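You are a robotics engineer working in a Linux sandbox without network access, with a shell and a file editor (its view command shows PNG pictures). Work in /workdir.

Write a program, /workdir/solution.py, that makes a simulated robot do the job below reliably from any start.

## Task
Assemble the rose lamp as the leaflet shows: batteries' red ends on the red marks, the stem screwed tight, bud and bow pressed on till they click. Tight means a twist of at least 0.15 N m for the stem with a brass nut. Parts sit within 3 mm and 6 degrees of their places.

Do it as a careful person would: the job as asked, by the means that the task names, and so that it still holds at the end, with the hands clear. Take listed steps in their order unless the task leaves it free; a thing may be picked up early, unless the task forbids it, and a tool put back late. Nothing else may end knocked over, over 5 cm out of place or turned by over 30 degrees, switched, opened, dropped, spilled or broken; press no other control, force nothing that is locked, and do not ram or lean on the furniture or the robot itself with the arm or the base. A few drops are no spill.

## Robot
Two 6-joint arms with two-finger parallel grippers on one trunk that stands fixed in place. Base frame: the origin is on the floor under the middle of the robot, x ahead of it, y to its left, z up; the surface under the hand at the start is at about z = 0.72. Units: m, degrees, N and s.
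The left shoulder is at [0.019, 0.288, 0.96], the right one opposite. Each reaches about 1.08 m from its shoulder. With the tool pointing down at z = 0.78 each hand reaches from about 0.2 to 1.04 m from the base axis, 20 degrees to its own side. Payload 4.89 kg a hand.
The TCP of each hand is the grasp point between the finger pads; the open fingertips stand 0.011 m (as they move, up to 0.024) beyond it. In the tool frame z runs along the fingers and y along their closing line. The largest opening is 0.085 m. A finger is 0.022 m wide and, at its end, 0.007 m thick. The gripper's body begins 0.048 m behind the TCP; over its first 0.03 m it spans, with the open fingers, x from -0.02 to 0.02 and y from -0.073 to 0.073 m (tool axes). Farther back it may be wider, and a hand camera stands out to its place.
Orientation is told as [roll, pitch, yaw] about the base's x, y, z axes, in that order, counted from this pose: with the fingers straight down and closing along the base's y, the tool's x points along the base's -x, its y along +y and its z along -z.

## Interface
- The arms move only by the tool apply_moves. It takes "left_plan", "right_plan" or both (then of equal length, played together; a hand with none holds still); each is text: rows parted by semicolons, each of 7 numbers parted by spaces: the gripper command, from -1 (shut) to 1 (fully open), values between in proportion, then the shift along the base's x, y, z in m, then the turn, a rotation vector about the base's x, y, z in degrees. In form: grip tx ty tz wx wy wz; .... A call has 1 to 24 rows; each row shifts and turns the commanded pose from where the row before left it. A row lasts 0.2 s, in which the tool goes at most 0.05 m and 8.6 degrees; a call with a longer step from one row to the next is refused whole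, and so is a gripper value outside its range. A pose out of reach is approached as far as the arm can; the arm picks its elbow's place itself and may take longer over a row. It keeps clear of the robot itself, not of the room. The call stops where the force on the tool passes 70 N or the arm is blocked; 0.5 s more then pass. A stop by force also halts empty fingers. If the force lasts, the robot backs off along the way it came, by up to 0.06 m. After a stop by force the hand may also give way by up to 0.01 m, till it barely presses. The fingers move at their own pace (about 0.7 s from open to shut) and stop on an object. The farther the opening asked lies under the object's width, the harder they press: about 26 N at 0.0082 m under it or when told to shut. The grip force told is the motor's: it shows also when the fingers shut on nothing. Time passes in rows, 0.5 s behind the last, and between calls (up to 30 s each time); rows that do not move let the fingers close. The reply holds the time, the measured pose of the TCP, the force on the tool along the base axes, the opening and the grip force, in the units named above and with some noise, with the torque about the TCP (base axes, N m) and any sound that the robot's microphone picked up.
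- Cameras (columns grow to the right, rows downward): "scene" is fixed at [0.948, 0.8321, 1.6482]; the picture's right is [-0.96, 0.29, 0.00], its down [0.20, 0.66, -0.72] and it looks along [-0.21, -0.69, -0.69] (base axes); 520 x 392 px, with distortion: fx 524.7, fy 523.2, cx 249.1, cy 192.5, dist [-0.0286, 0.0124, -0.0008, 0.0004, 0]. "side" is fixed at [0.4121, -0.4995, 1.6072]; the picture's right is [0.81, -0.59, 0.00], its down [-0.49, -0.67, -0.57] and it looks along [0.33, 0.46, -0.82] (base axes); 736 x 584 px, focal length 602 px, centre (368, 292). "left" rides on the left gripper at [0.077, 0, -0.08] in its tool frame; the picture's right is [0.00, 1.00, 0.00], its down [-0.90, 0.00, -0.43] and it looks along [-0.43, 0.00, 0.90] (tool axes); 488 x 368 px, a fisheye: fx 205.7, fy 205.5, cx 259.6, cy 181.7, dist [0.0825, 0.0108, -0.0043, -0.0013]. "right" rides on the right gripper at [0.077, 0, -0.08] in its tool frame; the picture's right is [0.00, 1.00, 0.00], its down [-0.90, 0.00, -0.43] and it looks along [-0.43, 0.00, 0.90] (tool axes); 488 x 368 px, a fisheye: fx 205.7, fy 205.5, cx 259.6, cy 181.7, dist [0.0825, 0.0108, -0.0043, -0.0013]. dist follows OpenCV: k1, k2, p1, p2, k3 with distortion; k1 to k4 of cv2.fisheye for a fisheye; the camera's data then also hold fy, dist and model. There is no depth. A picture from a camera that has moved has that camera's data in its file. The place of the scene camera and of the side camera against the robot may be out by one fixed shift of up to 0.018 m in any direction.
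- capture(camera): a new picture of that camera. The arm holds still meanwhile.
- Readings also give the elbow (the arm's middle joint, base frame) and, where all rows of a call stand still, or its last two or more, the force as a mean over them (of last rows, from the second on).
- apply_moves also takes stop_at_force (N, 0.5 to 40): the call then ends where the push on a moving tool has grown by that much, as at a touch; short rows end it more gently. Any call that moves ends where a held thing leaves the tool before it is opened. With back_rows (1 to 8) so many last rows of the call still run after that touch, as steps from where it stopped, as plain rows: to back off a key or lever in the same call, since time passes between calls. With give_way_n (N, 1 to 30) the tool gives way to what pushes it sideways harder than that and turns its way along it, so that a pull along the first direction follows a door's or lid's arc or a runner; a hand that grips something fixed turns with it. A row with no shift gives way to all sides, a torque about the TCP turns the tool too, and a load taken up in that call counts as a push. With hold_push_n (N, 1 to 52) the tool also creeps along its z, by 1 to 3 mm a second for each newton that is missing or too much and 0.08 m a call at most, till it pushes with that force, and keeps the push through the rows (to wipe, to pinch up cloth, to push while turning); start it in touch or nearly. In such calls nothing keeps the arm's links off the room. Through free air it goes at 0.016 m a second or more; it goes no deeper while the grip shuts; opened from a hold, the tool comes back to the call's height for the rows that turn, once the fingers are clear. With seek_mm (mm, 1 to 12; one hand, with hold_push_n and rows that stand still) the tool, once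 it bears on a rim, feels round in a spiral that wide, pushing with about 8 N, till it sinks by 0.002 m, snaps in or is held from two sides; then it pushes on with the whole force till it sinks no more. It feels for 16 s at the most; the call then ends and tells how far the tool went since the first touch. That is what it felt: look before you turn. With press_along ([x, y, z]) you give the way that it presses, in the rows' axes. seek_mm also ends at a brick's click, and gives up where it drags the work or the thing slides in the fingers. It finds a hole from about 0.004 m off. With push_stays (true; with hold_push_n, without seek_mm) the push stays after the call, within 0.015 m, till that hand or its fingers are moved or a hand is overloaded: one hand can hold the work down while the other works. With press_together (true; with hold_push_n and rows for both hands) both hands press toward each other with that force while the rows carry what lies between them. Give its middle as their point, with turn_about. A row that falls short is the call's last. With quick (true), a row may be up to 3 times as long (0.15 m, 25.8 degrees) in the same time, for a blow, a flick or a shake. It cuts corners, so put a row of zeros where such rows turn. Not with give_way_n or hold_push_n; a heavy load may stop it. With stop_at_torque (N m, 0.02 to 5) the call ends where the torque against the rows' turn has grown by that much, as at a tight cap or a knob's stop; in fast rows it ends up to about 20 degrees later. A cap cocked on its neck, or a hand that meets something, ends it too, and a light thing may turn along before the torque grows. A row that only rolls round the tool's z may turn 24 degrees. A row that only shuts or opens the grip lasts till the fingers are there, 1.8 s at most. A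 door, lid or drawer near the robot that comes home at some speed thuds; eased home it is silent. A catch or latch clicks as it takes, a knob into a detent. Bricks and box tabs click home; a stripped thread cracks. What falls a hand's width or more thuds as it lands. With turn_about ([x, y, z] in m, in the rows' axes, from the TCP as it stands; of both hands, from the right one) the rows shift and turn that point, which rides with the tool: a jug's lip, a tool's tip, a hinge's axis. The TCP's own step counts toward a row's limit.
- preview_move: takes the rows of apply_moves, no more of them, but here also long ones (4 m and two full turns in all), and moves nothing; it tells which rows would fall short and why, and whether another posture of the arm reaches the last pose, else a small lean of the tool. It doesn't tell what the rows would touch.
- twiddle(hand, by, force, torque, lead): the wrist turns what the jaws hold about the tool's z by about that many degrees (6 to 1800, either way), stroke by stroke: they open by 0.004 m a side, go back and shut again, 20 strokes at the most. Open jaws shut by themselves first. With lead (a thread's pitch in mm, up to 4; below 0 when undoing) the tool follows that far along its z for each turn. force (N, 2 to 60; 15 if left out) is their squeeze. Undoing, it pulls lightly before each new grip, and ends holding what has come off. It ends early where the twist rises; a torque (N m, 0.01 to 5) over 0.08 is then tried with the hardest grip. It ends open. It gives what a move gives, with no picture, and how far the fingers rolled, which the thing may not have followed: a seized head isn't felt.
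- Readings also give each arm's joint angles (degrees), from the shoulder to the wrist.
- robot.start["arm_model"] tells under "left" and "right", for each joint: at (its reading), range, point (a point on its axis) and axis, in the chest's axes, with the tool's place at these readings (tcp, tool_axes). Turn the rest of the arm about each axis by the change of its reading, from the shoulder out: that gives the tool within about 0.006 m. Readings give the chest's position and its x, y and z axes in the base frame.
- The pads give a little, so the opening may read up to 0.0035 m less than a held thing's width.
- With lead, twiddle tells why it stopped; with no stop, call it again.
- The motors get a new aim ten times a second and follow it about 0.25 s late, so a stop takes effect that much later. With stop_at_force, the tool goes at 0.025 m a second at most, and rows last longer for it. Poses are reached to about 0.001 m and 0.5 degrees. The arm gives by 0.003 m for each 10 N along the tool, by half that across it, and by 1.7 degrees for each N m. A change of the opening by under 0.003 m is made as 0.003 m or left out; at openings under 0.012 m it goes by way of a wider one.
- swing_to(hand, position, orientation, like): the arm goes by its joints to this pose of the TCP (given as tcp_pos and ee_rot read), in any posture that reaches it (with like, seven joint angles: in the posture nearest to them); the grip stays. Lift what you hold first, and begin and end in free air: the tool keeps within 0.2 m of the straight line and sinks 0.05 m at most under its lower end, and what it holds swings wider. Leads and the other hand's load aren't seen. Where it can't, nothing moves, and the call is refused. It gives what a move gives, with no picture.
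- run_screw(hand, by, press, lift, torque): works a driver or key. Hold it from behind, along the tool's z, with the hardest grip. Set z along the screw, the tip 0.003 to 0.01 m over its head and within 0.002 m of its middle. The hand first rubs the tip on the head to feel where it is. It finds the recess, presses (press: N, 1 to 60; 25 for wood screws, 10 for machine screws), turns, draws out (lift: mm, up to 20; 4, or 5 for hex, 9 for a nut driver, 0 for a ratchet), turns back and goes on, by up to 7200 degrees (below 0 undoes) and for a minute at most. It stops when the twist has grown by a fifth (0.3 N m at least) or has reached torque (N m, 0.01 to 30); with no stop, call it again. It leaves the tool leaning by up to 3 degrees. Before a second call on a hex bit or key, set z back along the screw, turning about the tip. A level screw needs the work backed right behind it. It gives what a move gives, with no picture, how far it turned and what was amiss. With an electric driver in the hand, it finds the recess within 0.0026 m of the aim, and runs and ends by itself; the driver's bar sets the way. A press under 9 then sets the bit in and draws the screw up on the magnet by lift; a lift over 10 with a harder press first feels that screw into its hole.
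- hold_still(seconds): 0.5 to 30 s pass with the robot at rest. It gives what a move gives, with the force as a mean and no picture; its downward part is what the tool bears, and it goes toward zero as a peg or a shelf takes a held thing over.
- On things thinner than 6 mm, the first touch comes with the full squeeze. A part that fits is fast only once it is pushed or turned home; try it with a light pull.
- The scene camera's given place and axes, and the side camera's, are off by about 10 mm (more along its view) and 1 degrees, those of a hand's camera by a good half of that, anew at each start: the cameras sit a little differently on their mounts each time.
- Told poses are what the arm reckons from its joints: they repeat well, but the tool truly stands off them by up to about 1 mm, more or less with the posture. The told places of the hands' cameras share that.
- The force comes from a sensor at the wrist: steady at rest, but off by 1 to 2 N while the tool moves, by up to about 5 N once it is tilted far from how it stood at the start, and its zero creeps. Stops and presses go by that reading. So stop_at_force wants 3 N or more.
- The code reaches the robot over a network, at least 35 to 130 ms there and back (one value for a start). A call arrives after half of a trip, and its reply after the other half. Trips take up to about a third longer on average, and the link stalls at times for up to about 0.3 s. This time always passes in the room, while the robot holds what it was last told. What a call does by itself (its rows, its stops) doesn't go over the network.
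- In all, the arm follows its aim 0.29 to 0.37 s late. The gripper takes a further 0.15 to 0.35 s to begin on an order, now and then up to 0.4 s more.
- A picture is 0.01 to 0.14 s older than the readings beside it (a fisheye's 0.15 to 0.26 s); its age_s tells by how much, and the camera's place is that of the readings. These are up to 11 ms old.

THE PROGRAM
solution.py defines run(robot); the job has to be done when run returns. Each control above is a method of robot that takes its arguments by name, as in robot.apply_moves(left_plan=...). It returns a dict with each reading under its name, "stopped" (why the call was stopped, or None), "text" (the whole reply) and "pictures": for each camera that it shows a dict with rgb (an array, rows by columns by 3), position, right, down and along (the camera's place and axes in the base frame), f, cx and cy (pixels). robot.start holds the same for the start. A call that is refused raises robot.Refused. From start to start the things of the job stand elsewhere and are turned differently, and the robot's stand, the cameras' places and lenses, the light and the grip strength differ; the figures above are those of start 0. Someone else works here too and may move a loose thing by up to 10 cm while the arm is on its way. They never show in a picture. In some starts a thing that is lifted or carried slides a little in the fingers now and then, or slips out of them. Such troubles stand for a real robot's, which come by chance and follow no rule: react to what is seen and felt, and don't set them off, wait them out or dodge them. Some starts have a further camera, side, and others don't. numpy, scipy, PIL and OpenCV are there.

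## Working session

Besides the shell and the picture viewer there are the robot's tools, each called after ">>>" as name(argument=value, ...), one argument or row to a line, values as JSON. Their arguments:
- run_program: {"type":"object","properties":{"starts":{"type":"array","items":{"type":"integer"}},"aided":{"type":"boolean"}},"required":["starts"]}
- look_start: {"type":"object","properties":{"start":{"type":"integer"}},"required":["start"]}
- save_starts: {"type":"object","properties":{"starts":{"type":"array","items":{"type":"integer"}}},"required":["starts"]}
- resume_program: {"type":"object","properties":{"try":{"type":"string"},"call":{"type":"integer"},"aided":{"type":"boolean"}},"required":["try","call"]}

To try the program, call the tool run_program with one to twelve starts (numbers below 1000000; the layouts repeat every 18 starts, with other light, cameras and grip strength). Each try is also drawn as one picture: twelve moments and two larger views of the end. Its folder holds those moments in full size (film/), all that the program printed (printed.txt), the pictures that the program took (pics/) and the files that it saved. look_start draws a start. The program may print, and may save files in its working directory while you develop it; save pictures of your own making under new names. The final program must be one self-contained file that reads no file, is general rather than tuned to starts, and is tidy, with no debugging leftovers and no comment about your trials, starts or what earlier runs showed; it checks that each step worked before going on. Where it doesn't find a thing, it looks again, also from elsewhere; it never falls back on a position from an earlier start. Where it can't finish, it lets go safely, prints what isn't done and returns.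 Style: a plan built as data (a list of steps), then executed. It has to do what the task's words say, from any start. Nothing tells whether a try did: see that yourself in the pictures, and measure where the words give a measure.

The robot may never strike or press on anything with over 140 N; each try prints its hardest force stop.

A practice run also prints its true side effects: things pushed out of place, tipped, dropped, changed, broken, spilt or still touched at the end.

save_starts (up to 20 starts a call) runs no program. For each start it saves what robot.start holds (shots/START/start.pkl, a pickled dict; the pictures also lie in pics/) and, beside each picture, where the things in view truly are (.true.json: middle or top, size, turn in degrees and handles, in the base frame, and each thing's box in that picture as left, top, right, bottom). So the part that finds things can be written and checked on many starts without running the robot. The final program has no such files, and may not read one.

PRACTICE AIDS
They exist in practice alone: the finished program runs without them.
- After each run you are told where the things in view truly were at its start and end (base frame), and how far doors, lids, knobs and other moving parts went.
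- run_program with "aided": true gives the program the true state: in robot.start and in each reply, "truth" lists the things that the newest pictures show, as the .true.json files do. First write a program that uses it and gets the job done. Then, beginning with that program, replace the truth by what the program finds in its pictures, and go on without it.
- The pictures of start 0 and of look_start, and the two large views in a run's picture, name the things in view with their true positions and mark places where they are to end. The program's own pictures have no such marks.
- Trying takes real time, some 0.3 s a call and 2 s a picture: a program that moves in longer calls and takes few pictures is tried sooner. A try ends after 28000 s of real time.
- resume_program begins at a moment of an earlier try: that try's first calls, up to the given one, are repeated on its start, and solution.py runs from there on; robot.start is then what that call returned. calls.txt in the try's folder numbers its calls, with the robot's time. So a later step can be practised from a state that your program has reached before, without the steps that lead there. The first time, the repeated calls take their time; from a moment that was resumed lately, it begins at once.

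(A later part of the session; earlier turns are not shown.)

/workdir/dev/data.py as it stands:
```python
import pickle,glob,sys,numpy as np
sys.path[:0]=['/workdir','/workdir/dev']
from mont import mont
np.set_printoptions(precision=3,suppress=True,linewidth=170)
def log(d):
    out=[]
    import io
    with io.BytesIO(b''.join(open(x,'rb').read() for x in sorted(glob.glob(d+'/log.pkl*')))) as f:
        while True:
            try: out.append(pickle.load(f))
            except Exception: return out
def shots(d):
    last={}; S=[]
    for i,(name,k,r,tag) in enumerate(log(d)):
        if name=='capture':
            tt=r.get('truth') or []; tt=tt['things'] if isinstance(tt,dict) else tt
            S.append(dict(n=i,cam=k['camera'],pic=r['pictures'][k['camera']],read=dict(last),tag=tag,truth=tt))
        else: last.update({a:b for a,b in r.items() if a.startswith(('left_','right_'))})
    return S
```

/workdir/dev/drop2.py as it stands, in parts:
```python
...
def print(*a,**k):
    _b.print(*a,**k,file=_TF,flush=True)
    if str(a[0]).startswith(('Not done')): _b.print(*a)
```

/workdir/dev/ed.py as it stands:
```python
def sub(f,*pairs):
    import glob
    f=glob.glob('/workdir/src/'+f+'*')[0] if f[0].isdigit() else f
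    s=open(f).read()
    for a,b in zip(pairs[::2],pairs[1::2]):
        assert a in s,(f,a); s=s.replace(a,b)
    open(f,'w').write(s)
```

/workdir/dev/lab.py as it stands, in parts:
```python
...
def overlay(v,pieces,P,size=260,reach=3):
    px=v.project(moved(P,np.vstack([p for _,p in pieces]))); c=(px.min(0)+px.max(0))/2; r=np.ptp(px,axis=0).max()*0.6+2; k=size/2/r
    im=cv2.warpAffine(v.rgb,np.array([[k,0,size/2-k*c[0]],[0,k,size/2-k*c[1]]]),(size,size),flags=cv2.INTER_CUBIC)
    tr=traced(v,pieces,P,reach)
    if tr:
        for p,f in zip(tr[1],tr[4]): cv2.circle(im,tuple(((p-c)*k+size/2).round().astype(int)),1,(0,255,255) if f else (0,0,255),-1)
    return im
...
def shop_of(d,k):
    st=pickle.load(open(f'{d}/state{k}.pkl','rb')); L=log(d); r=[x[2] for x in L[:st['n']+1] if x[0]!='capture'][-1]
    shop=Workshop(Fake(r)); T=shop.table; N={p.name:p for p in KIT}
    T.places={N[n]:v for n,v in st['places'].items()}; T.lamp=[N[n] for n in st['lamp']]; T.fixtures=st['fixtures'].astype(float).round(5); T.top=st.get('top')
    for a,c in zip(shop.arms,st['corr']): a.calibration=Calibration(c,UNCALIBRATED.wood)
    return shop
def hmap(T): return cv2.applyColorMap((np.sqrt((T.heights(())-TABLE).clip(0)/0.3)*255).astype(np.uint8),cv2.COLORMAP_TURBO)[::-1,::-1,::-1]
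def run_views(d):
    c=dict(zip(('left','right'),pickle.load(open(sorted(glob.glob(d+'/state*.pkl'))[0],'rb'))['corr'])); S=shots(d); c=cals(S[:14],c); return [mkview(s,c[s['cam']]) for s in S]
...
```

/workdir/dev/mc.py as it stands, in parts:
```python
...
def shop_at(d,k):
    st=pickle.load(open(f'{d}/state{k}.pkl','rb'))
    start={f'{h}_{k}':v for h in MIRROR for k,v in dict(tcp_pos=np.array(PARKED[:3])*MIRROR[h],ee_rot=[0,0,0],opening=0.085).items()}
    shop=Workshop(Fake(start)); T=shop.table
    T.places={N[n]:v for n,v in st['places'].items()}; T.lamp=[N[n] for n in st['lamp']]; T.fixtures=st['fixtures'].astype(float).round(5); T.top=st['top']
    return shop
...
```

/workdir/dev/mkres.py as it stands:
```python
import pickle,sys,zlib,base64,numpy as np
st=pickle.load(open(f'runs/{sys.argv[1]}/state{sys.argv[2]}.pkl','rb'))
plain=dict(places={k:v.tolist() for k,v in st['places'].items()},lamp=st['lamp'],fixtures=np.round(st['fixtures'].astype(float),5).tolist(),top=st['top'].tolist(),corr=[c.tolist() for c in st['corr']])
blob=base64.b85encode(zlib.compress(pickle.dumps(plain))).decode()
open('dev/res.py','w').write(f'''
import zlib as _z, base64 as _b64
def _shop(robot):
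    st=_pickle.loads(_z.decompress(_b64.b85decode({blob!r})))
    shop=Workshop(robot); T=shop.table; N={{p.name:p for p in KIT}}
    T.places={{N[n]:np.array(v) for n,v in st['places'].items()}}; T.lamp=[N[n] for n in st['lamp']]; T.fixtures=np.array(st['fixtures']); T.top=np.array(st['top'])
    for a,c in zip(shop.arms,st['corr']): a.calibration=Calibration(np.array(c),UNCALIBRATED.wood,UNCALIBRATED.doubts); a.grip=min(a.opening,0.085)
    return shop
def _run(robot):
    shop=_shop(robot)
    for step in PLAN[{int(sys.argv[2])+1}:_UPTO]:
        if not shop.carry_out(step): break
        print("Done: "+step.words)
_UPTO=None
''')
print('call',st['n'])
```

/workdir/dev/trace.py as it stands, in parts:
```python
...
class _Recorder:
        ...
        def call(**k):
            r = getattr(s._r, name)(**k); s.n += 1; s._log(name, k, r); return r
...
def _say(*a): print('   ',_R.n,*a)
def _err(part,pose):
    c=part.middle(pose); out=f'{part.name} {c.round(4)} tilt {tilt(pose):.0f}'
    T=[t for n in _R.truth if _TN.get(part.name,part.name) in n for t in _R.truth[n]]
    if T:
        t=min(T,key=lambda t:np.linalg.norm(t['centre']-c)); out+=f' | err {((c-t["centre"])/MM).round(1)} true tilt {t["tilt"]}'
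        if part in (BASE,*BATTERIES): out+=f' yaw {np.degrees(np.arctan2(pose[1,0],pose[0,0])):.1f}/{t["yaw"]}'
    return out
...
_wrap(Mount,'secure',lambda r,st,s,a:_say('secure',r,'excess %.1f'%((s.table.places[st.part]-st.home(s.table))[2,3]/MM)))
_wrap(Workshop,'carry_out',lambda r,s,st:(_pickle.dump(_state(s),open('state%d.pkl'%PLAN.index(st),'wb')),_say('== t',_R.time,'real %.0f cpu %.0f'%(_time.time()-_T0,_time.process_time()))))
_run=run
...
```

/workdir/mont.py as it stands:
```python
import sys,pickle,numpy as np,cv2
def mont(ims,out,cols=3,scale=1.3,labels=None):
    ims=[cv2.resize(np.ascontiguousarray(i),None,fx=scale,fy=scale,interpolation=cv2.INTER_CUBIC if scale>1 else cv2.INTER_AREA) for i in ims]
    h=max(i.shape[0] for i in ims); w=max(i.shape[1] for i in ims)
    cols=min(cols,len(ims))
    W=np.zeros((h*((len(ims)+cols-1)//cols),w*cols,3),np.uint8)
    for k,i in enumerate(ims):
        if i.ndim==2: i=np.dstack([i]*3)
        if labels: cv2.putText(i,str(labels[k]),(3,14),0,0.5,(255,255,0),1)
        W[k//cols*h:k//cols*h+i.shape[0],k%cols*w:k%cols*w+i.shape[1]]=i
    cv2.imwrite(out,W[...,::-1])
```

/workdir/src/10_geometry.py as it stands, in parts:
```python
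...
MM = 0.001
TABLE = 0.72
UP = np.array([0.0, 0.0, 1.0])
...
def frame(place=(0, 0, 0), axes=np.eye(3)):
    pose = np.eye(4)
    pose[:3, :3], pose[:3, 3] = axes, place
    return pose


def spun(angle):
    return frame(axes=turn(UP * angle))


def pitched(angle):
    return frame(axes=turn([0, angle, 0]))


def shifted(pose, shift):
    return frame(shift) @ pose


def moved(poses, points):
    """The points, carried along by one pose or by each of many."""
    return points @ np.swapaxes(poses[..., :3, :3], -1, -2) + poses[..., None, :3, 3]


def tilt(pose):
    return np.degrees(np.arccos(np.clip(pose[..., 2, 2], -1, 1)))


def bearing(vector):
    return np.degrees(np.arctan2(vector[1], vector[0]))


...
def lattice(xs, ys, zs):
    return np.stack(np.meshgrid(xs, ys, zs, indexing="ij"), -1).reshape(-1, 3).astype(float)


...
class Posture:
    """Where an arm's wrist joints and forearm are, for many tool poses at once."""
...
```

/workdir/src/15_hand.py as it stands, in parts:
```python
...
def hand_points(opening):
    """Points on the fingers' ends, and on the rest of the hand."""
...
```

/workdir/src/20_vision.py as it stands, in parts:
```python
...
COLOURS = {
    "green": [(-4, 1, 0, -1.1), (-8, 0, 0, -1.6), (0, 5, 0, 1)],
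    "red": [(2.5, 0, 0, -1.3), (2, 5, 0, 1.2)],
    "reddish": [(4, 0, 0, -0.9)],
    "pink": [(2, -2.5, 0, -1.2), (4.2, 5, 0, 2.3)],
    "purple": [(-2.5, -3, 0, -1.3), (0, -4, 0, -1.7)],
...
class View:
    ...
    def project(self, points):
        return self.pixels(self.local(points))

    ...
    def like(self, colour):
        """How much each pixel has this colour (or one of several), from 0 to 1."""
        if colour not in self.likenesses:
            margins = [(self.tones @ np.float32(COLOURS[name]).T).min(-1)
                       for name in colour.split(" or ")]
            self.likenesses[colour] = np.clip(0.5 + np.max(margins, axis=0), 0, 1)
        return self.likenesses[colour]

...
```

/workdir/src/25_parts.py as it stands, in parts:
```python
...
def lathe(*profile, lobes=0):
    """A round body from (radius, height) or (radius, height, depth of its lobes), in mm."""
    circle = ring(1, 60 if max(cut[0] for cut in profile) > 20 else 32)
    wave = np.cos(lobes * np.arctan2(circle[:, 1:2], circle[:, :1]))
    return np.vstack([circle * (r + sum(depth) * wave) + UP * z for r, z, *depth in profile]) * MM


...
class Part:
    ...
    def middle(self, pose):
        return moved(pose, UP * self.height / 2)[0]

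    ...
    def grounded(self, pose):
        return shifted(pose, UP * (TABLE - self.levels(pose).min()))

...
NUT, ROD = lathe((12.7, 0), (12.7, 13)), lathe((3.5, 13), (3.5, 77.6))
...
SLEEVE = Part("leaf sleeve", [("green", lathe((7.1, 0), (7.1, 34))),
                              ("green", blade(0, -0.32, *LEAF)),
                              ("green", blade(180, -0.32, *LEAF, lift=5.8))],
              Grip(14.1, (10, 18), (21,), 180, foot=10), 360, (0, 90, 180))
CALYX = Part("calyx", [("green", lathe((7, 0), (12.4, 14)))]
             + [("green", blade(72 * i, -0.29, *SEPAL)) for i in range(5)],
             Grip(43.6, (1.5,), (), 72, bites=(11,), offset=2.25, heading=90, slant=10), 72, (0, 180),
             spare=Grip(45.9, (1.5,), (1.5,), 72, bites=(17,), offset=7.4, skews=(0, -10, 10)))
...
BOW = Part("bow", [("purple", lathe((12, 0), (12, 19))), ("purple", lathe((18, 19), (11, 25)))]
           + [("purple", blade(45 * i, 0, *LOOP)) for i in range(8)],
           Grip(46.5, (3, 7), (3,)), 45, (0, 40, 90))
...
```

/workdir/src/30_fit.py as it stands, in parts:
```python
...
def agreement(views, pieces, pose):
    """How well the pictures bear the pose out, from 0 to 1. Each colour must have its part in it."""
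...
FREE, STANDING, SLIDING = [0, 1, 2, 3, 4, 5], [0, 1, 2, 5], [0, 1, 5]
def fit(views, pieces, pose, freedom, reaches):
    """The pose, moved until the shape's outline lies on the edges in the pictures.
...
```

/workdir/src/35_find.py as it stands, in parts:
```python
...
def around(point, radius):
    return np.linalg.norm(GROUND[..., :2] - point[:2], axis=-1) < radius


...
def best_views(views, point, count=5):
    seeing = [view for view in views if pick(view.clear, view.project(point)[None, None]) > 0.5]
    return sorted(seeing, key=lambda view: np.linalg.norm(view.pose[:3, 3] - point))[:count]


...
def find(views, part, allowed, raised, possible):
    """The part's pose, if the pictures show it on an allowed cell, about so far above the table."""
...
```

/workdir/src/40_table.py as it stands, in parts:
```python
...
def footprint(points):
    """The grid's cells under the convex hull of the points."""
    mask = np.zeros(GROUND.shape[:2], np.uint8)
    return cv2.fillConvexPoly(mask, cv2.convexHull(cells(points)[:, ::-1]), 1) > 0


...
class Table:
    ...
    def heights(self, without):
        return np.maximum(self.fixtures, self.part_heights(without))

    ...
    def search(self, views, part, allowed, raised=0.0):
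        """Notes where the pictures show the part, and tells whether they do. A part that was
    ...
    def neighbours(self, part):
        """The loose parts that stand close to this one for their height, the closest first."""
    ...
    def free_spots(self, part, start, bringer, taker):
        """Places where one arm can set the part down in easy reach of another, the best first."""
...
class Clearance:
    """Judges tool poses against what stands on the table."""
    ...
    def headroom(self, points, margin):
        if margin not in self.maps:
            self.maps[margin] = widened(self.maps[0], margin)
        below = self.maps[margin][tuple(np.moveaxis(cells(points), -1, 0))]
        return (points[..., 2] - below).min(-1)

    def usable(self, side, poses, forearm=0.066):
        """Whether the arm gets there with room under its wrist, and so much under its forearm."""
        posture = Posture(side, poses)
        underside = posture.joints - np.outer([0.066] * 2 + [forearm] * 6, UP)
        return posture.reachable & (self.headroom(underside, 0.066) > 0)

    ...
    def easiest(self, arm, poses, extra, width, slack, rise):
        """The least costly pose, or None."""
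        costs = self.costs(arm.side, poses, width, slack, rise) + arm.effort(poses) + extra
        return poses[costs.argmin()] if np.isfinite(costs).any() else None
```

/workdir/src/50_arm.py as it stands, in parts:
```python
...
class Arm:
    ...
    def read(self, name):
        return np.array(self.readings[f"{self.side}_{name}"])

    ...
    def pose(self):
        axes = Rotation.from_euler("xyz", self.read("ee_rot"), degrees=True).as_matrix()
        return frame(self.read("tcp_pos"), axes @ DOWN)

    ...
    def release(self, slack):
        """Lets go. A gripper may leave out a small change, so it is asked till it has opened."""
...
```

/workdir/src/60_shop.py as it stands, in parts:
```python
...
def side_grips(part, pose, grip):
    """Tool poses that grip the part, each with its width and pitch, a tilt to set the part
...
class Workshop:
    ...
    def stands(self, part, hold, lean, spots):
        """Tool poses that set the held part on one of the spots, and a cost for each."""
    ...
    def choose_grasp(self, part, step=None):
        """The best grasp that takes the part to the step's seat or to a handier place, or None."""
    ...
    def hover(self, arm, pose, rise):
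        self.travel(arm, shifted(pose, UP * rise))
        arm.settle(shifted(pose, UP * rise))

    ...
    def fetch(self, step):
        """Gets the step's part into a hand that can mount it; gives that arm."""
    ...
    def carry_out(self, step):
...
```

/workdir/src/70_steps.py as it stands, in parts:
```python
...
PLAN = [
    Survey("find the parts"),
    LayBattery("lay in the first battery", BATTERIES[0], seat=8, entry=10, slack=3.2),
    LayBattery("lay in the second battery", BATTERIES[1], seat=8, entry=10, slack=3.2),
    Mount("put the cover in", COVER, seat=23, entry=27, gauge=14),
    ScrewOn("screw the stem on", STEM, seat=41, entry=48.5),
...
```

```bash
cd /workdir; grep "locate bow" runs/0[456]*/trace.txt | grep -v "true tilt 0$" | sed 's/  */ /g' | cut -c1-150; ls runs/044_start17 runs/050_start51 | head -30; ls runs/044_start17/pics | wc -l; ls dev/*.pkl | tr '\n' ' '; ls dev/*.py | tr '\n' ' '
```

```text
runs/041_start17/trace.txt: 908 locate bow [ 0.6717 -0.0538 0.7343] tilt 9 | err [-0.3 0.2 0.3] true tilt 171
runs/041_start17/trace.txt: 942 locate bow [0.6066 0.1472 0.7325] tilt 0 | err [-65.4 -52.8 -68.5] true tilt 170
runs/041_start9/trace.txt: 650 locate bow [ 0.6973 -0.3767 0.7325] tilt 0 | err [ 0.3 0.3 -0.5] true tilt 180
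runs/042_start5/trace.txt: 323 locate bow [ 1.0036 -0.2342 0.7325] tilt 180 | err [-0.4 0.8 -0.5] true tilt 180
runs/042_start5/trace.txt: 365 locate bow [ 0.6666 -0.0896 0.7325] tilt 180 | err [-0.4 1.4 -0.5] true tilt 180
runs/042_start5/trace.txt: 408 locate bow [0.5695 0.2 0.7325] tilt 180 | err [-0.5 0. -0.5] true tilt 180
runs/042_start5/trace.txt: 451 locate bow [0.5687 0.1543 0.7325] tilt 180 | err [-87.3 -31.7 -91.5] true tilt 135
runs/042_start5/trace.txt: 492 locate bow [0.5683 0.196 0.7325] tilt 180 | err [-114.7 14. -88.5] true tilt 135
runs/044_start12/trace.txt: 367 locate bow [ 0.7131 -0.297 0.7325] tilt 0 | err [ 0.1 0. -0.5] true tilt 180
runs/044_start17/trace.txt: 410 locate bow [ 0.6569 -0.0752 0.7326] tilt 179 | err [ 31.9 -50.2 -90.4] true tilt 60
runs/044_start17:
calls.txt
film.png
printed.txt
solution.py
state0.pkl
state1.pkl
state10.pkl
state2.pkl
state3.pkl
state4.pkl
state5.pkl
state6.pkl
state7.pkl
state8.pkl
state9.pkl
trace.txt

runs/050_start51:
calls.txt
film
film.png
log.pkl
pics
printed.txt
solution.py
state7.pkl
trace.txt
0
dev/cal2.pkl dev/dome_views.pkl dev/dome_views2.pkl dev/poses.pkl dev/refcal.pkl dev/t111.pkl dev/views_059_start102.pkl dev/views_059_start105.pkl dev/views_059_start93.pkl dev/views_061_start103.pkl dev/views_061_start91.pkl dev/views_061_start97.pkl dev/bowfit.py dev/bowtest.py dev/budset.py dev/cal.py dev/calls.py dev/collect.py dev/data.py dev/drop.py dev/drop2.py dev/dry.py dev/e1.py dev/e10.py dev/e11.py dev/e12.py dev/e13.py dev/e14.py dev/e15.py dev/e16.py dev/e17.py dev/e18.py dev/e19.py dev/e2.py dev/e20.py dev/e21.py dev/e22.py dev/e23.py dev/e24.py dev/e25.py dev/e26.py dev/e27.py dev/e28.py dev/e29.py dev/e3.py dev/e30.py dev/e31.py dev/e32.py dev/e33.py dev/e4.py dev/e5.py dev/e6.py dev/e7.py dev/e8.py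 dev/e9.py dev/ed.py dev/events.py dev/final_060.py dev/ground.py dev/kin.py dev/lab.py dev/lib0.py dev/mc.py dev/mkres.py dev/rec.py dev/refcal.py dev/res.py dev/s111.py dev/shapes.py dev/shapes2.py dev/show.py dev/t_base.py dev/t_bow.py dev/t_bud.py dev/t_bud2.py dev/t_cal.py dev/t_chart.py dev/t_find.py dev/t_ov.py dev/t_plan.py dev/t_relay.py dev/t_survey.py dev/topple.py dev/trace.py dev/tw.py dev/x.py ls: cannot access 'runs/044_start17/pics': No such file or directory
```

```bash
cd /workdir; ./py - <<'E'
from lab import *
d='runs/061_start94'; shop=shop_of(d,6); T=shop.table; V=run_views(d); W=[v for v in V if v.s['n']<=553][-3:]
T.search(W,CALYX,around(np.array([.965,.107]),.03)); pose=T.places[CALYX]; part=CALYX
grips=[*side_grips(part,pose,part.grip),*side_grips(part,pose,part.spare)]
tools,widths,slants,leans,true,costs=map(np.array,zip(*grips)); P=Posture('left',tools); C=Clearance(T,[part])
print(len(tools),P.reachable.sum(),C.usable('left',tools).sum(),C.usable('left',tools,0.051).sum())
for i in np.argsort(P.span)[:60:2]:
    f,b=hand_points(widths[i]+0.004)
    print(round(P.span[i],3),P.reachable[i],round(180-tilt(tools[i])),round(bearing(tools[i][:3,2])),round(P.roll[i]),C.headroom(P.joints[i],0.066).round(3),C.headroom(moved(tools[i],f),0).round(3),C.headroom(moved(tools[i],b),0.006).round(3),C.costs('left',tools[i:i+1],widths[i],0.004,0.03))
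im=cv2.resize(hmap(T),None,fx=2,fy=2,interpolation=cv2.INTER_NEAREST)
o=np.zeros((500,1368,3),np.uint8); o[:,:880]=im; o[:368,880:]=W[1].rgb; cv2.imwrite('v/a.png',o[...,::-1])
E
```

```text
240 57 4 6
0.695 False 60 -19 -175 -0.082 0.002 0.005 [inf]
0.7 False 45 -19 -173 -0.013 0.003 0.023 [inf]
0.701 True 60 -9 -1 -0.082 0.002 -0.031 [inf]
0.705 False 45 -9 178 -0.013 0.003 0.029 [inf]
0.712 True 60 1 -8 -0.081 0.002 -0.031 [inf]
0.713 True 45 1 -11 -0.012 0.002 0.004 [inf]
0.713 True 60 -35 -164 -0.124 -0.016 0.005 [inf]
0.718 True 45 -35 21 -0.054 -0.016 0.004 [inf]
0.723 True 60 -45 -155 -0.119 -0.024 -0.011 [inf]
0.725 True 45 -45 31 -0.048 -0.024 0.004 [inf]
0.736 True 60 -55 -145 -0.112 -0.031 -0.015 [inf]
0.737 True 45 -55 42 -0.04 -0.032 -0.021 [inf]
0.747 True 45 18 155 -0.007 -0.007 0.029 [inf]
0.751 True 60 17 -20 0.024 -0.004 -0.031 [inf]
0.752 True 60 -71 -121 -0.086 -0.019 -0.045 [inf]
0.756 True 45 -71 63 -0.019 -0.019 -0.036 [inf]
0.764 False 20 -18 -172 0.036 0.003 0.027 [inf]
0.765 True 45 28 -36 0.101 -0.016 0.004 [inf]
0.766 False 20 -8 178 0.035 0.003 0.027 [inf]
0.77 True 20 2 -13 0.036 0.003 0.038 [inf]
0.771 True 60 27 151 0.03 -0.012 0.005 [inf]
0.775 True 60 -81 77 -0.06 -0.027 -0.07 [inf]
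0.779 True 45 -81 -103 -0.003 -0.025 -0.06 [inf]
0.78 True 20 -35 24 0.038 -0.023 -0.011 [inf]
0.785 True 45 38 -47 0.111 -0.024 0.004 [inf]
0.785 True 20 -45 35 0.041 -0.032 -0.028 [inf]
0.792 True 20 -55 -135 0.045 -0.04 -0.045 [inf]
0.793 True 20 18 -29 0.039 -0.015 0.03 [inf]
0.793 True 60 37 140 0.018 -0.021 0.005 [inf]
0.798 True 20 -71 63 0.054 -0.025 -0.045 [inf]
```

View /workdir/v/a.png

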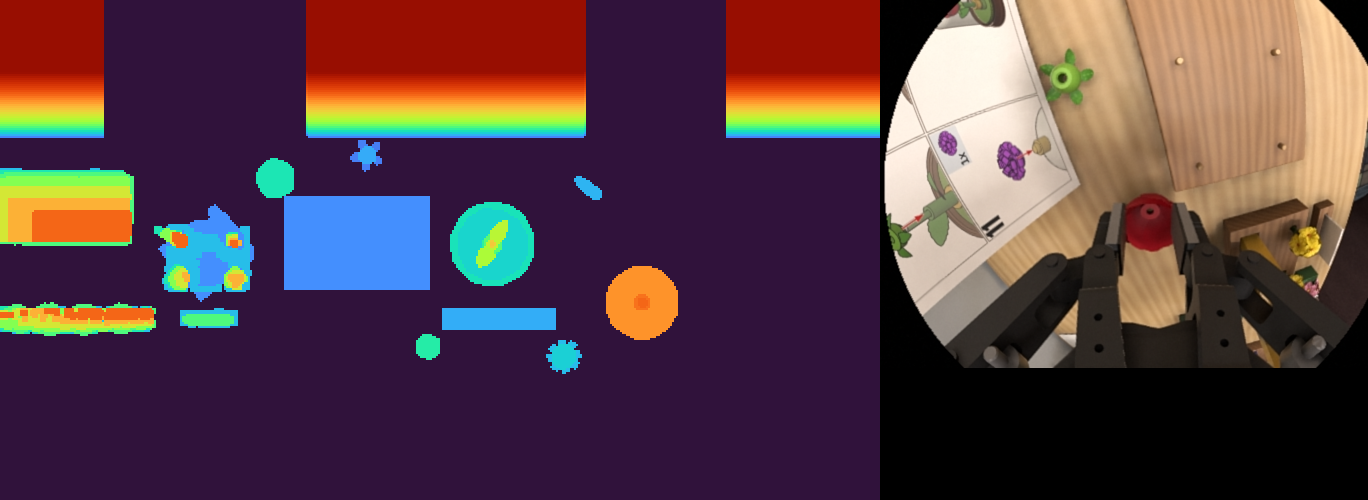

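```bash
cd /workdir; ./py - <<'E'
from ed import sub
sub('60','135, 160, 180)','135, 160, 170, 180)')
E
cat > dev/mc2.py <<'E'
from mc import *
import textwrap
exec(textwrap.dedent(open('dev/rake_unused.txt').read()))
def far(half):
    for j,d in enumerate(sorted(glob.glob('runs/05[678]_*'))):
        if j%2!=half: continue
        rng=np.random.default_rng(j)
        for k in (2,4,6,7,8,9,10,12):
            shop=shop_at(d,k-1); T=shop.table; part=PLAN[k].part; home=part.middle(T.places[part]); H=T.heights([part]); c=0
            for _ in range(50):
                lean=rng.choice(part.rests); p=spun(rng.uniform(0,360))@pitched(lean)@spun(rng.choice([90,270]) if part is SLEEVE else 0)
                p=part.grounded(shifted(p,home+rng.normal(0,0.03,3)*[1,1,0]-part.middle(p))); way=spun(rng.uniform(-100,100))[:3,0]; last=None
                for s in np.arange(0,rng.uniform(0.08,0.25),0.004):
                    q=shifted(p,way*s); f=footprint(moved(q,part.points))
                    if H[f].max()>TABLE+0.011: break
                    last=shifted(q,UP*(H[f].max()-TABLE)) if np.ptp(H[f])<0.001 and T.top[f].all() else None
                if last is None: continue
                T.places[part]=last; yield d,k,shop,part,lean
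                c+=1
                if c==3: break
def dry(shop,part):
    out=[]
    shop.hover=lambda a,p,r:out.append(p)
    for a in shop.arms: a.open_to=a.rise=lambda x:0; a.feel=lambda p,*x:out.append(p)
    rake(shop,part); return out and (out[2]-out[0])[:3,3]
def can(shop,part,k):
    T=shop.table; saved=dict(T.places); g=shop.choose_grasp(part,PLAN[k])
    if not g and (nb:=T.neighbours(part)):
        for o in nb: del T.places[o]
        g=shop.choose_grasp(part,PLAN[k]); T.places=saved
    return bool(g)
if __name__=='__main__':
    tot=0; bad=[]
    for d,k,shop,part,lean in far(int(sys.argv[1])):
        tot+=1; T=shop.table
        if not can(shop,part,k):
            bad.append((d,k,T.places[part])); m=part.middle(T.places[part]); res=''
            for _ in range(2):
                w=dry(shop,part)
                if not len(w): res+=' no rake'; break
                T.places[part]=shifted(T.places[part],w*0.8); res+=' raked'
                if can(shop,part,k): res+=' OK'; break
            print(d[-7:],k,part.name,lean,m,res,flush=True)
    print('total',tot); pickle.dump(bad,open(f'dev/bad{sys.argv[1]}.pkl','wb'))
E
time (OMP_NUM_THREADS=1 ./py dev/mc2.py 0 > /tmp/m0 2>&1 & OMP_NUM_THREADS=1 ./py dev/mc2.py 1 > /tmp/m1 2>&1; wait); cat /tmp/m0 /tmp/m1 | sort -k2,2n
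```

```text
start74 4 stem 98 [0.978 0.229 0.728]  raked no rake
start81 4 stem 98 [ 0.795 -0.142  0.728]  raked OK
start86 4 stem 0 [1.081 0.308 0.762]  no rake
start87 4 stem 98 [0.914 0.421 0.728]  raked raked
start76 6 leaf sleeve 90 [0.967 0.078 0.731]  raked raked
start82 6 leaf sleeve 0 [ 0.915 -0.075  0.737]  raked raked
start82 6 leaf sleeve 180 [0.921 0.03  0.737]  raked raked
start84 6 leaf sleeve 0 [1.011 0.112 0.737]  no rake
start84 6 leaf sleeve 180 [0.948 0.348 0.737]  raked raked
start84 6 leaf sleeve 90 [1.038 0.371 0.731]  no rake
start88 6 leaf sleeve 0 [0.958 0.371 0.737]  raked raked
start88 6 leaf sleeve 90 [0.909 0.597 0.731]  raked OK
start72 8 red cup 45 [0.937 0.18  0.74 ]  no rake
start73 8 red cup 0 [1.05  0.293 0.737]  no rake
start73 8 red cup 180 [1.095 0.513 0.737]  no rake
start76 8 red cup 180 [1.071 0.375 0.737]  no rake
start81 9 pink cup 180 [1.01  0.215 0.739]  raked no rake
start84 9 pink cup 80 [0.805 0.165 0.735]  raked OK
start75 10 bud 0 [1.047 0.508 0.742]  no rake
start75 10 bud 90 [1.065 0.478 0.729]  no rake
start88 10 bud 90 [0.873 0.043 0.729]  raked OK
start88 10 bud 90 [0.955 0.399 0.729]  raked OK
start72 12 bow 90 [ 0.779 -0.212  0.744]  raked OK
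start74 12 bow 90 [ 1.057 -0.236  0.744]  no rake
start80 12 bow 40 [ 0.728 -0.136  0.737]  raked OK
total 215
total 216
real	3m58.012s
user	6m58.044s
sys	0m5.046s
```

```bash
cd /workdir; ./py dev/mkres.py 061_start91 11; sed -n 1044,1056p runs/061_start91/calls.txt; cat > dev/x.py <<'E'
class _Drop:
    def __init__(s,step,h): s.step,s.h,s.words=step,h,f'drop {step.part.name} {h}'
    def do(s,shop):
        arm=shop.fetch(s.step); load=arm.load
        spots=shop.table.free_spots(load.part,np.array([.76,-.22,.72]),arm,shop.fitter)
        poses,costs=shop.stands(load.part,load.hold,0,spots); pose=Clearance(shop.table).easiest(arm,poses,costs,arm.opening,0.014,0.07)
        shop.hover(arm,pose@pitched(25),s.h); _say('DROP',_err(load.part,arm.pose@load.hold)); arm.release(0.02); arm.call(arm.robot.hold_still,seconds=2)
def _run(robot):
    shop=_shop(robot); shop.table.places[BOW]=shifted(shop.table.places[BOW],UP*0.16)
    for h in (0.07,0.09,0.11,0.13,0.08,0.1):
        if not shop.carry_out(_Drop(PLAN[12],h)): return
    print('Not done' if not shop.carry_out(PLAN[12]) else 'Setback none; done')
ATTEMPTS=4
E
sed -i "s/open('state%d.pkl'%PLAN.index(st),'wb')/open('state%d.pkl'%(PLAN.index(st) if st in PLAN else 99),'wb')/" dev/trace.py; ./mk dev/res.py dev/x.py
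```

```text
call 1025
1044 1956.0 s capture
1045 1957.2 s apply_moves
1046 1959.4 s apply_moves
1047 1961.2 s apply_moves
1048 1963.1 s apply_moves
1049 1963.9 s apply_moves
1050 1966.5 s hold_still
1051 1967.9 s apply_moves
1052 1970.4 s apply_moves
1053 1971.4 s hold_still
1054 1971.5 s capture
1055 1973.8 s apply_moves
1056 1974.8 s hold_still
```

>>> resume_program(
  try="061_start91",
  call=1053,
  aided=true,
)

```text
start 91: the program ran to its end; ended at 2999 s after 608 calls; force stops 0; side effects: rl bow on the floor; picture: runs/062_start91/film.png
truly, at the start (base frame, m): round lamp base middle [0.78, -0.03, 0.745], turned -87.0 degrees; white battery with a red end middle [0.893, -0.006, 0.727], turned 34.0 degrees; white battery with a red end middle [0.667, -0.176, 0.727], turned -86.0 degrees; moss green cover middle [0.848, -0.21, 0.729], turned -92.0 degrees; sleeve with two leaves middle [0.66, 0.089, 0.737], turned -160.0 degrees; pale green calyx middle [0.825, 0.113, 0.738], turned 31.0 degrees; wide red petal cup middle [1.005, 0.325, 0.737], turned -145.0 degrees; narrow pink petal cup middle [0.792, 0.223, 0.749], turned -5.0 degrees; clear dome middle [0.714, -0.289, 0.813], turned -94.0 degrees; stem with a brass nut middle [0.657, 0.26, 0.729], turned 177.0 degrees; cream light bud middle [0.731, 0.172, 0.739], turned -94.0 degrees; purple rosette bow middle [0.747, -0.149, 0.732], turned -65.0 degrees; gold grooved post middle [0.785, 0.355, 0.812], turned -180.0 degrees; yellow posy middle [0.73, 0.355, 0.754], turned -90.0 degrees; gold grooved post middle [0.785, 0.435, 0.812], turned -180.0 degrees; white name card middle [0.67, 0.395, 0.745], turned -90.0 degrees
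truly, at the end (base frame, m): round lamp base middle [0.781, -0.032, 0.745], turned -105.0 degrees; white battery with a red end middle [0.808, -0.039, 0.735], turned 75.0 degrees; white battery with a red end middle [0.754, -0.025, 0.735], turned -105.0 degrees; moss green cover middle [0.781, -0.032, 0.752], turned -98.0 degrees; sleeve with two leaves middle [0.782, -0.032, 0.791], turned -176.0 degrees; pale green calyx middle [0.779, -0.031, 0.816], turned 148.0 degrees; wide red petal cup middle [0.781, -0.032, 0.839], turned -112.0 degrees; narrow pink petal cup middle [0.781, -0.032, 0.849], turned -82.0 degrees; clear dome middle [0.78, -0.031, 0.84], turned 161.0 degrees; stem with a brass nut middle [0.781, -0.032, 0.803], turned 111.0 degrees; cream light bud middle [0.781, -0.032, 0.861], turned 160.0 degrees; purple rosette bow middle [0.598, -0.289, 0.013], turned 160.0 degrees; pink flower crown middle [0.67, 0.6, 0.751], turned -90.0 degrees; white name card middle [0.67, 0.395, 0.745], turned -90.0 degrees; gold grooved post middle [0.785, 0.355, 0.812], turned -180.0 degrees; yellow posy middle [0.73, 0.355, 0.754], turned -90.0 degrees
Setback at 'press the bow on': the bow was not found.
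Setback at 'press the bow on': the bow was not found.
Setback at 'press the bow on': the bow was not found.
Setback at 'press the bow on': the bow was not found.
Not done
```

```bash
cd /workdir; ./keep 062; X="held\|==\|feel\|>>" W=130 ./tl 062_start91 "." | head -70
```

```text
 18 locate bow [ 0.6175 -0.0946 0.7444] tilt 90 | err [-0.5 -1.6 1.4] 90
 18 grasp left relay lean 0 tilt 50 open 0.062 roll -6 cost 0.00
 34 took 0.0444 seen-hold [ 0.9 0.3 -1. ]
 46 put [0.668 0.121 0.815] tilt 40
 55 locate bow [0.6558 0.1197 0.7325] tilt 0 | err [-0.2 -0.3 0.5] 0
 55 grasp right direct tilt 0 open 0.062 roll -6 cost 0.00
 70 took 0.0447 seen-hold [ 1. -0.3 0. ]
 75 DROP bow [ 0.7547 -0.2263 0.8032] tilt 25 | err [ 99.7 -346.3 70.2] 0
 95 locate bow [ 0.6601 -0.2501 0.7327] tilt 179 | err [ 5.1 -370.1 -0.3] 0
 95 grasp right relay lean 77 tilt 44 open 0.062 roll -44 cost 0.02
 107 took 0.0461 seen-hold [-5.5 -1.6 5.5]
 118 put [ 0.714 -0.262 0.822] tilt 58
 136 locate bow [ 0.6571 -0.2524 0.7326] tilt 179 | err [-0.9 -0.4 -0.4] 180
 136 grasp right relay lean 77 tilt 45 open 0.062 roll -12 cost 0.00
 148 took 0.0447 seen-hold [-13.6 2.2 13.6]
 159 put [ 0.71 -0.212 0.822] tilt 58
 177 locate bow [ 0.7233 -0.2155 0.7325] tilt 0 | err [-0.7 -0.5 0.5] 0
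 177 grasp right direct tilt 0 open 0.062 roll 7 cost 0.00
 189 took 0.0455 seen-hold [ 0.1 -0.1 -0. ]
 193 DROP bow [ 0.7526 -0.2249 0.8238] tilt 25 | err [28.6 -9.9 90.8] 0
 213 locate bow [ 0.6743 -0.1825 0.7326] tilt 179 | err [-49.7 32.5 -0.4] 0
 213 grasp right relay lean 77 tilt 45 open 0.062 roll -20 cost 0.00
 225 took 0.0461 seen-hold [-14.4 -0.1 14.7]
 236 put [ 0.71 -0.213 0.824] tilt 58
 254 locate bow [ 0.7225 -0.2206 0.7325] tilt 0 | err [-0.5 -0.6 0.5] 0
 254 grasp right direct tilt 0 open 0.062 roll -2 cost 0.00
 266 took 0.0455 seen-hold [ 0.2 -0.3 0. ]
 270 DROP bow [ 0.7546 -0.2252 0.8436] tilt 25 | err [ 31.6 -5.2 110.6] 0
 290 locate bow [ 0.6099 -0.2368 0.7325] tilt 0 | err [-1.1 -0.8 0.5] 0
 290 grasp right direct tilt 0 open 0.062 roll -2 cost 0.00
 302 took 0.0447 seen-hold [-0.2 -0.1 0. ]
 306 DROP bow [ 0.7533 -0.2252 0.8647] tilt 25 | err [142.3 10.8 131.7] 0
 328 locate bow [ 0.7064 -0.0987 0.7325] tilt 0 | err [ 0.4 -1.7 0.5] 0
 328 grasp right relay lean 0 tilt 30 open 0.062 roll 22 cost 0.60
 341 took 0.0447 seen-hold [ 0.9 -1.1 -0.5]
 352 put [ 0.69 -0.211 0.817] tilt 30
 361 locate bow [ 0.6987 -0.2132 0.7325] tilt 0 | err [-0.3 -1.2 0.5] 0
 361 grasp right direct tilt 0 open 0.062 roll 6 cost 0.00
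 373 took 0.0455 seen-hold [ 0.3 -0.4 -0. ]
 377 DROP bow [ 0.7533 -0.2252 0.8145] tilt 25 | err [ 54.3 -12.2 81.5] 0
 399 locate bow [ 0.709 -0.102 0.7325] tilt 0 | err [ 0. -1. 0.5] 0
 399 grasp right direct tilt 20 open 0.062 roll 8 cost 0.60
 412 took 0.0461 seen-hold [-0.7 1.2 0.3]
 416 DROP bow [ 0.7521 -0.2251 0.8308] tilt 25 | err [ 43.1 -124.1 97.8] 0
Setback at 'press the bow on': the bow was not found.
 487 survey missing ['bow']
Setback at 'press the bow on': the bow was not found.
 548 survey missing ['bow']
Setback at 'press the bow on': the bow was not found.
 608 survey missing ['bow']
Setback at 'press the bow on': the bow was not found.
Not done
```

```bash
cd /workdir; cat > dev/greens.py <<'E'
from lab import *
from mc import shop_at
import matplotlib; matplotlib.use('Agg'); import matplotlib.pyplot as plt
E
./py - <<'E'
from lab import *
import mc
D={}
for d in sorted(glob.glob('runs/05[678]_*')):
    V=run_views(d); ns=[pickle.load(open(f'{d}/state{k}.pkl','rb'))['n'] for k in range(13)]
    for k in (3,4,6,7):
        part=PLAN[k].part; W=[v for v in V if ns[k-1]<v.s['n']<=ns[k] and v.s['tag'].endswith('locate')][-3:]
        TN={'stem':'brass','leaf sleeve':'sleeve'}
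        c=np.array([t for v in W for t in v.s['truth'] if TN.get(part.name,part.name) in t['name']][0]['centre'])
        p=find(W,part,around(c,0.02),0,lambda p:True)
        if p is None: continue
        px=[]
        for v in W:
            m=np.zeros(v.rgb.shape[:2],np.uint8)
            for col,b in part.pieces:
                if col=='green': cv2.fillConvexPoly(m,cv2.convexHull(v.project(moved(p,b)).round().astype(np.int32)),1)
            px.append(cv2.blur(v.tones,(3,3))[(cv2.erode(m,np.ones((5,5)))>0)&(v.clear>0)][:,:3])
        D[d[-2:],part.name]=np.vstack(px)
pickle.dump(D,open('dev/greens.pkl','wb'))
im=np.zeros((500,1500,3),np.uint8)
col={'cover':(255,0,0),'stem':(255,255,0),'leaf sleeve':(0,255,0),'calyx':(80,120,255)}
for (d,n),x in D.items():
    for p in x[np.random.randint(len(x),size=300)]:
        for j,(a,b) in enumerate(((0,1),(0,2),(1,2))):
            cv2.circle(im,(int(500*j+250+p[a]*200),int(250-p[b]*200)),0,col[n],-1)
cv2.imwrite('v/a.png',im[...,::-1])
for n in col:
    m=np.array([np.median(x,0) for (d,k),x in D.items() if k==n]); print(n,m.min(0),m.mean(0),m.max(0),np.mean([x.std(0) for (d,k),x in D.items() if k==n],0))
E
```

```text
cover [-0.441  0.27  -0.343] [-0.433  0.285 -0.289] [-0.427  0.301 -0.25 ] [0.021 0.042 0.116]
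stem [-0.367  0.397 -0.803] [-0.308  0.434 -0.681] [-0.247  0.468 -0.608] [0.121 0.214 0.154]
leaf sleeve [-0.68   0.464 -0.367] [-0.66   0.492 -0.301] [-0.646  0.534 -0.234] [0.103 0.136 0.336]
calyx [-0.48   0.384  0.039] [-0.447  0.425  0.089] [-0.419  0.505  0.144] [0.08  0.146 0.293]
```

View /workdir/v/a.png

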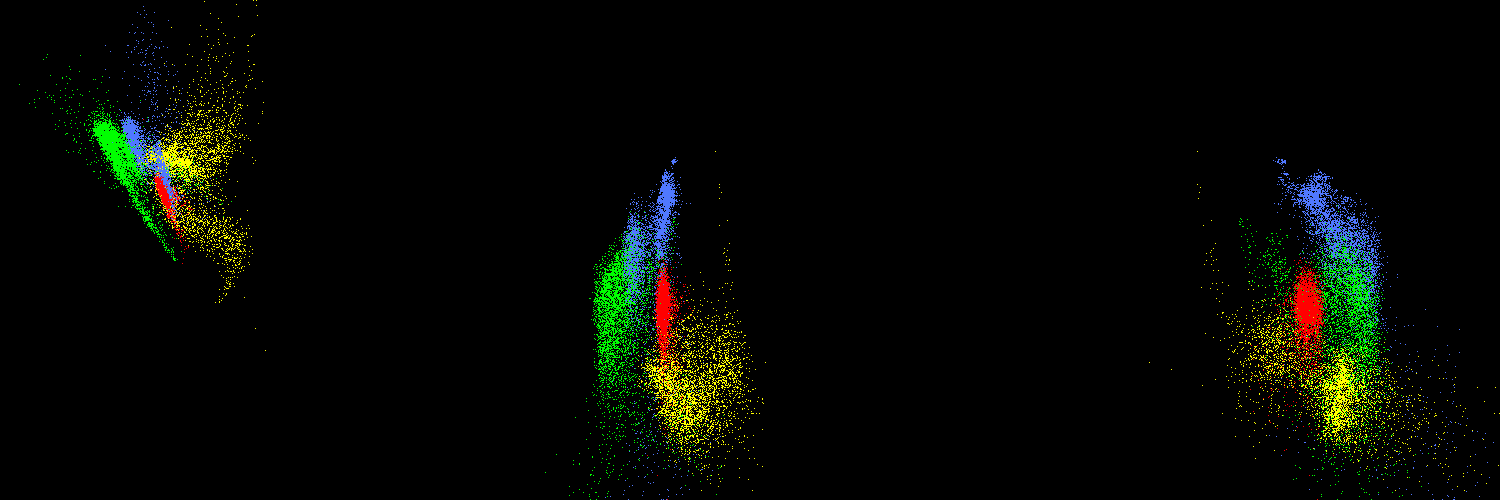

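```bash
cd /workdir; cp -r src /tmp/src_before_leaf; ./py - <<'E'
from ed import sub
sub('20','''    "red": [(2.5''','''    "moss": [(-12, 0, 0, -3.4), (14, 0, 0, 7.1), (0, -12, -1.5, 4)],
    "red": [(2.5''','''        """How much each pixel has this colour (or one of several), from 0 to 1."""
        if colour not in self.likenesses:
            margins = [(self.tones @ np.float32(COLOURS[name]).T).min(-1)
                       for name in colour.split(" or ")]
            self.likenesses[colour] = np.clip(0.5 + np.max(margins, axis=0), 0, 1)
''','''        """How much each pixel has this colour (or one of several), from 0 to 1. Wide areas
        of a colour that it is to be told against do not count."""
        if colour not in self.likenesses:
            names, _, backdrop = colour.partition(" against ")
            margins = [(self.tones @ np.float32(COLOURS[name]).T).min(-1)
                       for name in names.split(" or ")]
            likeness = np.clip(0.5 + np.max(margins, axis=0), 0, 1)
            if backdrop:
                smooth = cv2.medianBlur(self.like(backdrop), 3)
                likeness *= 1 - cv2.morphologyEx(smooth, cv2.MORPH_OPEN, np.ones((5, 5)))
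            self.likenesses[colour] = likeness
''')
sub('25','''LEAF = (7''','''FOLIAGE = "green against moss"
LEAF = (7''','("green", ROD)','(FOLIAGE, ROD)','("green", lathe((7.1','(FOLIAGE, lathe((7.1','("green", blade','(FOLIAGE, blade','("green", lathe((7, 0)','(FOLIAGE, lathe((7, 0)')
E
grep -o "sleeve with two leaves middle [^;]*" runs/059_start93/printed.txt | tail -1; ./py - <<'E'
from lab import *
V=[v for v in run_views('runs/059_start93') if v.s['n']>555]
t=[t for v in V for t in v.s['truth'] if 'sleeve' in t['name']][-1]; c=np.array(t['centre']); print(t,[v.s['n'] for v in V[:20]])
ims=[]
for W,l in ((V[:3],0),(V[:3],0.027),(V[3:17],0),(V[3:17],0.027)):
    p=find(W,SLEEVE,around(c,0.25),l,lambda p:True)
    print(p is not None and ((SLEEVE.middle(p)-c)/MM,round(tilt(p)),[round(agreement([v],SLEEVE.pieces,p),2) for v in best_views(W,c,3)]))
    if l:
        B=best_views(W,c,3); pc,P=(SLEEVE.pieces,p) if p is not None else ([('red',c+lattice((-.04,.04),(-.04,.04),(0,.001)))],frame())
        row=[overlay(v,pc,P,230) for v in B]
        for v in B: r=v.rgb; v.rgb=np.uint8(np.dstack([v.like(FOLIAGE)]*3)*255); row.append(overlay(v,pc,P,230)); v.rgb=r
        ims.append(np.hstack(row))
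cv2.imwrite('v/a.png',np.vstack(ims)[...,::-1])
E
```

```text
{'name': 'sleeve with two leaves', 'centre': [0.792, -0.029, 0.759], 'size': [0.082, 0.024, 0.034], 'yaw': -74.0, 'tilt': 72, 'foot_top_z': [0.736, 0.782]} [564, 579, 582, 586, 592, 596, 600, 604, 608, 612, 616, 622, 626, 630, 634, 639, 643, 647, 653, 657]
(array([-0.156, -0.686,  1.539]), 74, [np.float64(0.61), np.float64(0.47), np.float64(0.41)])
(array([-0.169, -0.689,  1.542]), 74, [np.float64(0.62), np.float64(0.47), np.float64(0.41)])
(array([-0.094, -0.748,  0.178]), 72, [np.float64(0.49), np.float64(0.49), np.float64(0.36)])
(array([-0.11 , -0.761,  0.162]), 72, [np.float64(0.49), np.float64(0.49), np.float64(0.36)])
```

View /workdir/v/a.png

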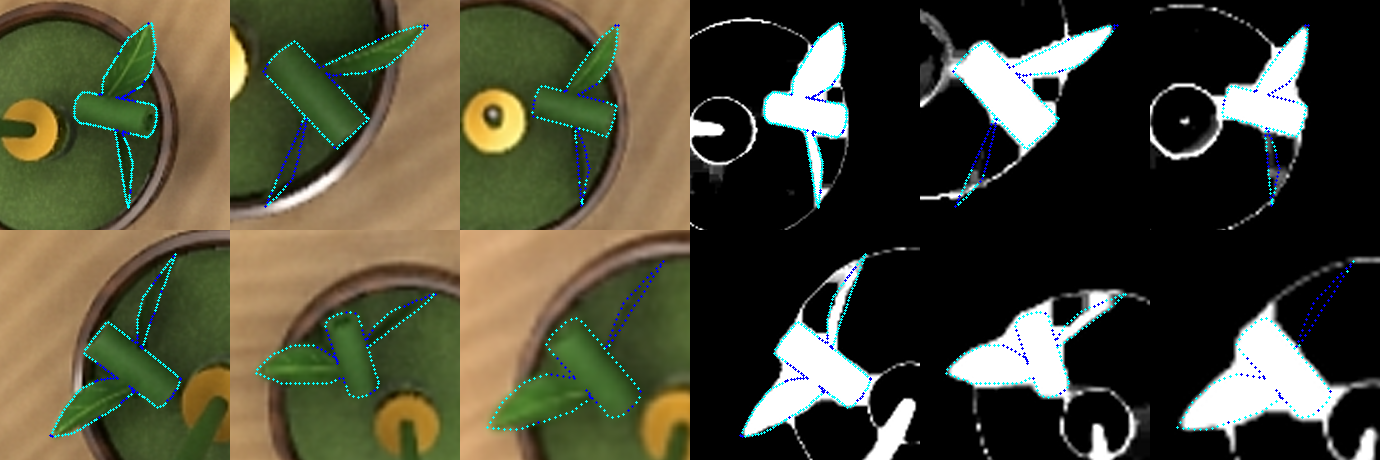

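```bash
cd /workdir; cat > dev/reg.py <<'E'
from lab import *
import sys,dataclasses
TN={'stem':'brass','leaf sleeve':'sleeve'}
R=[]
for d in sorted(glob.glob('runs/05[678]_*'))[int(sys.argv[1])::2]:
    V=run_views(d); ns=[pickle.load(open(f'{d}/state{k}.pkl','rb'))['n'] for k in range(13)]
    for k in (4,6,7):
        new=PLAN[k].part; old=dataclasses.replace(new,pieces=[(c.split(' against')[0],p) for c,p in new.pieces])
        S=[v for v in V if ns[k-1]<v.s['n']<=ns[k]]; L=[v for v in S if v.s['tag'].endswith('locate')]
        for kind,W in (('survey',V[:14]),('first',L[:3]),('last',L[-3:])):
            c=np.array([t for v in W for t in v.s['truth'] if TN.get(new.name,new.name) in t['name']][0]['centre']); row=[]
            for part in old,new:
                p=find(W,part,around(c,2 if kind=='survey' else .02),0,lambda p:True)
                x=[np.nan]*4 if p is None else [*(part.middle(p)-c)/MM,agreement(best_views(W,c),part.pieces,p)]; dr=np.nan
                if kind=='last' and p is not None:
                    g=[v for v in S if v.s['tag'].endswith('take')][-1]; a=[v for v in S if v.s['n']>g.s['n']][0]
                    e=a.tool@np.linalg.inv(g.tool)@fit([g],part.pieces,p,SLIDING,(6,4,3,3)); dr=(fit([a],part.pieces,e,SLIDING,(8,5,3,3))-e)[:3,3]@a.tool[:3,0]/MM
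                row.append(x+[dr])
            R.append((d[-2:],new.name,kind,np.array(row)))
pickle.dump(R,open(f'/tmp/reg{sys.argv[1]}.pkl','wb'))
E
OMP_NUM_THREADS=1 ./py dev/reg.py 0 & OMP_NUM_THREADS=1 ./py dev/reg.py 1; wait; ./py - <<'E'
from data import *
R=sum((pickle.load(open(f'/tmp/reg{i}.pkl','rb')) for i in (0,1)),[])
for n in ('stem','leaf sleeve','calyx'):
    for kind in ('survey','first','last'):
        X=np.array([r[3] for r in R if r[1:3]==(n,kind)])
        print(n,kind,'missing',np.isnan(X[:,:,0]).sum(0),'maxdiff',np.nanmax(abs(X[:,0,:3]-X[:,1,:3]),0),'agree mean',np.nanmean(X[:,:,3],0),'min',np.nanmin(X[:,:,3],0))
        if kind=='last': print(X[:,:,4].T.round(1))
E
```

```text
stem survey missing [0 0] maxdiff [0. 0. 0.] agree mean [0.829 0.829] min [0.677 0.677]
stem first missing [0 0] maxdiff [0.061 0.037 0.131] agree mean [0.858 0.845] min [0.777 0.682]
stem last missing [0 0] maxdiff [0.04  0.095 0.011] agree mean [0.617 0.613] min [0.476 0.476]
[[ 0.3  0.5 -0.  -0.1  0.   0.4  0.6 -0.1  0.5 -0.5  1.1  0.7  0.9 -0.4  0.1 -0.2  0.   0.4]
 [ 0.3  0.4  0.1 -0.1  0.1  0.4  0.9 -0.1  0.5 -0.4  1.2  0.4  0.9 -0.4  0.  -0.  -0.   0.4]]
leaf sleeve survey missing [0 0] maxdiff [0.053 0.062 0.069] agree mean [0.78  0.777] min [0.731 0.707]
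leaf sleeve first missing [0 0] maxdiff [0.039 0.033 0.05 ] agree mean [0.718 0.706] min [0.661 0.664]
leaf sleeve last missing [0 0] maxdiff [0.039 0.033 0.033] agree mean [0.723 0.706] min [0.661 0.664]
[[ 0.2  0.5 -0.2 -0.6  0.1  0.   0.2  0.7 -0.1 -0.  -1.  -0.7 -0.1 -0.8 -0.3 -0.2 -0.4 -0.1]
 [ 0.2  0.5 -0.2 -0.6  0.2  0.   0.2  0.7  0.2 -0.1 -1.  -0.7 -0.1  1.1 -0.4 -0.2 -0.3  0. ]]
calyx survey missing [0 0] maxdiff [0.078 0.075 0.03 ] agree mean [0.868 0.809] min [0.817 0.737]
calyx first missing [0 0] maxdiff [0.026 0.032 0.016] agree mean [0.857 0.836] min [0.818 0.772]
calyx last missing [0 0] maxdiff [0.026 0.034 0.   ] agree mean [0.856 0.831] min [0.799 0.772]
[[ 0.4  0.8 -0.1  0.  -0.2 -0.4 -0.2 -0.2 -0.6 -0.1 -0.2  0.  -0.3 -0.4  0.1 -0.3 -0.1  0.2]
 [ 0.4  0.7 -0.1 -0.  -0.2 -0.4 -0.2 -0.2 -0.5 -0.1 -0.2 -0.1 -0.3 -0.4  0.1 -0.4 -0.   0.1]]
```

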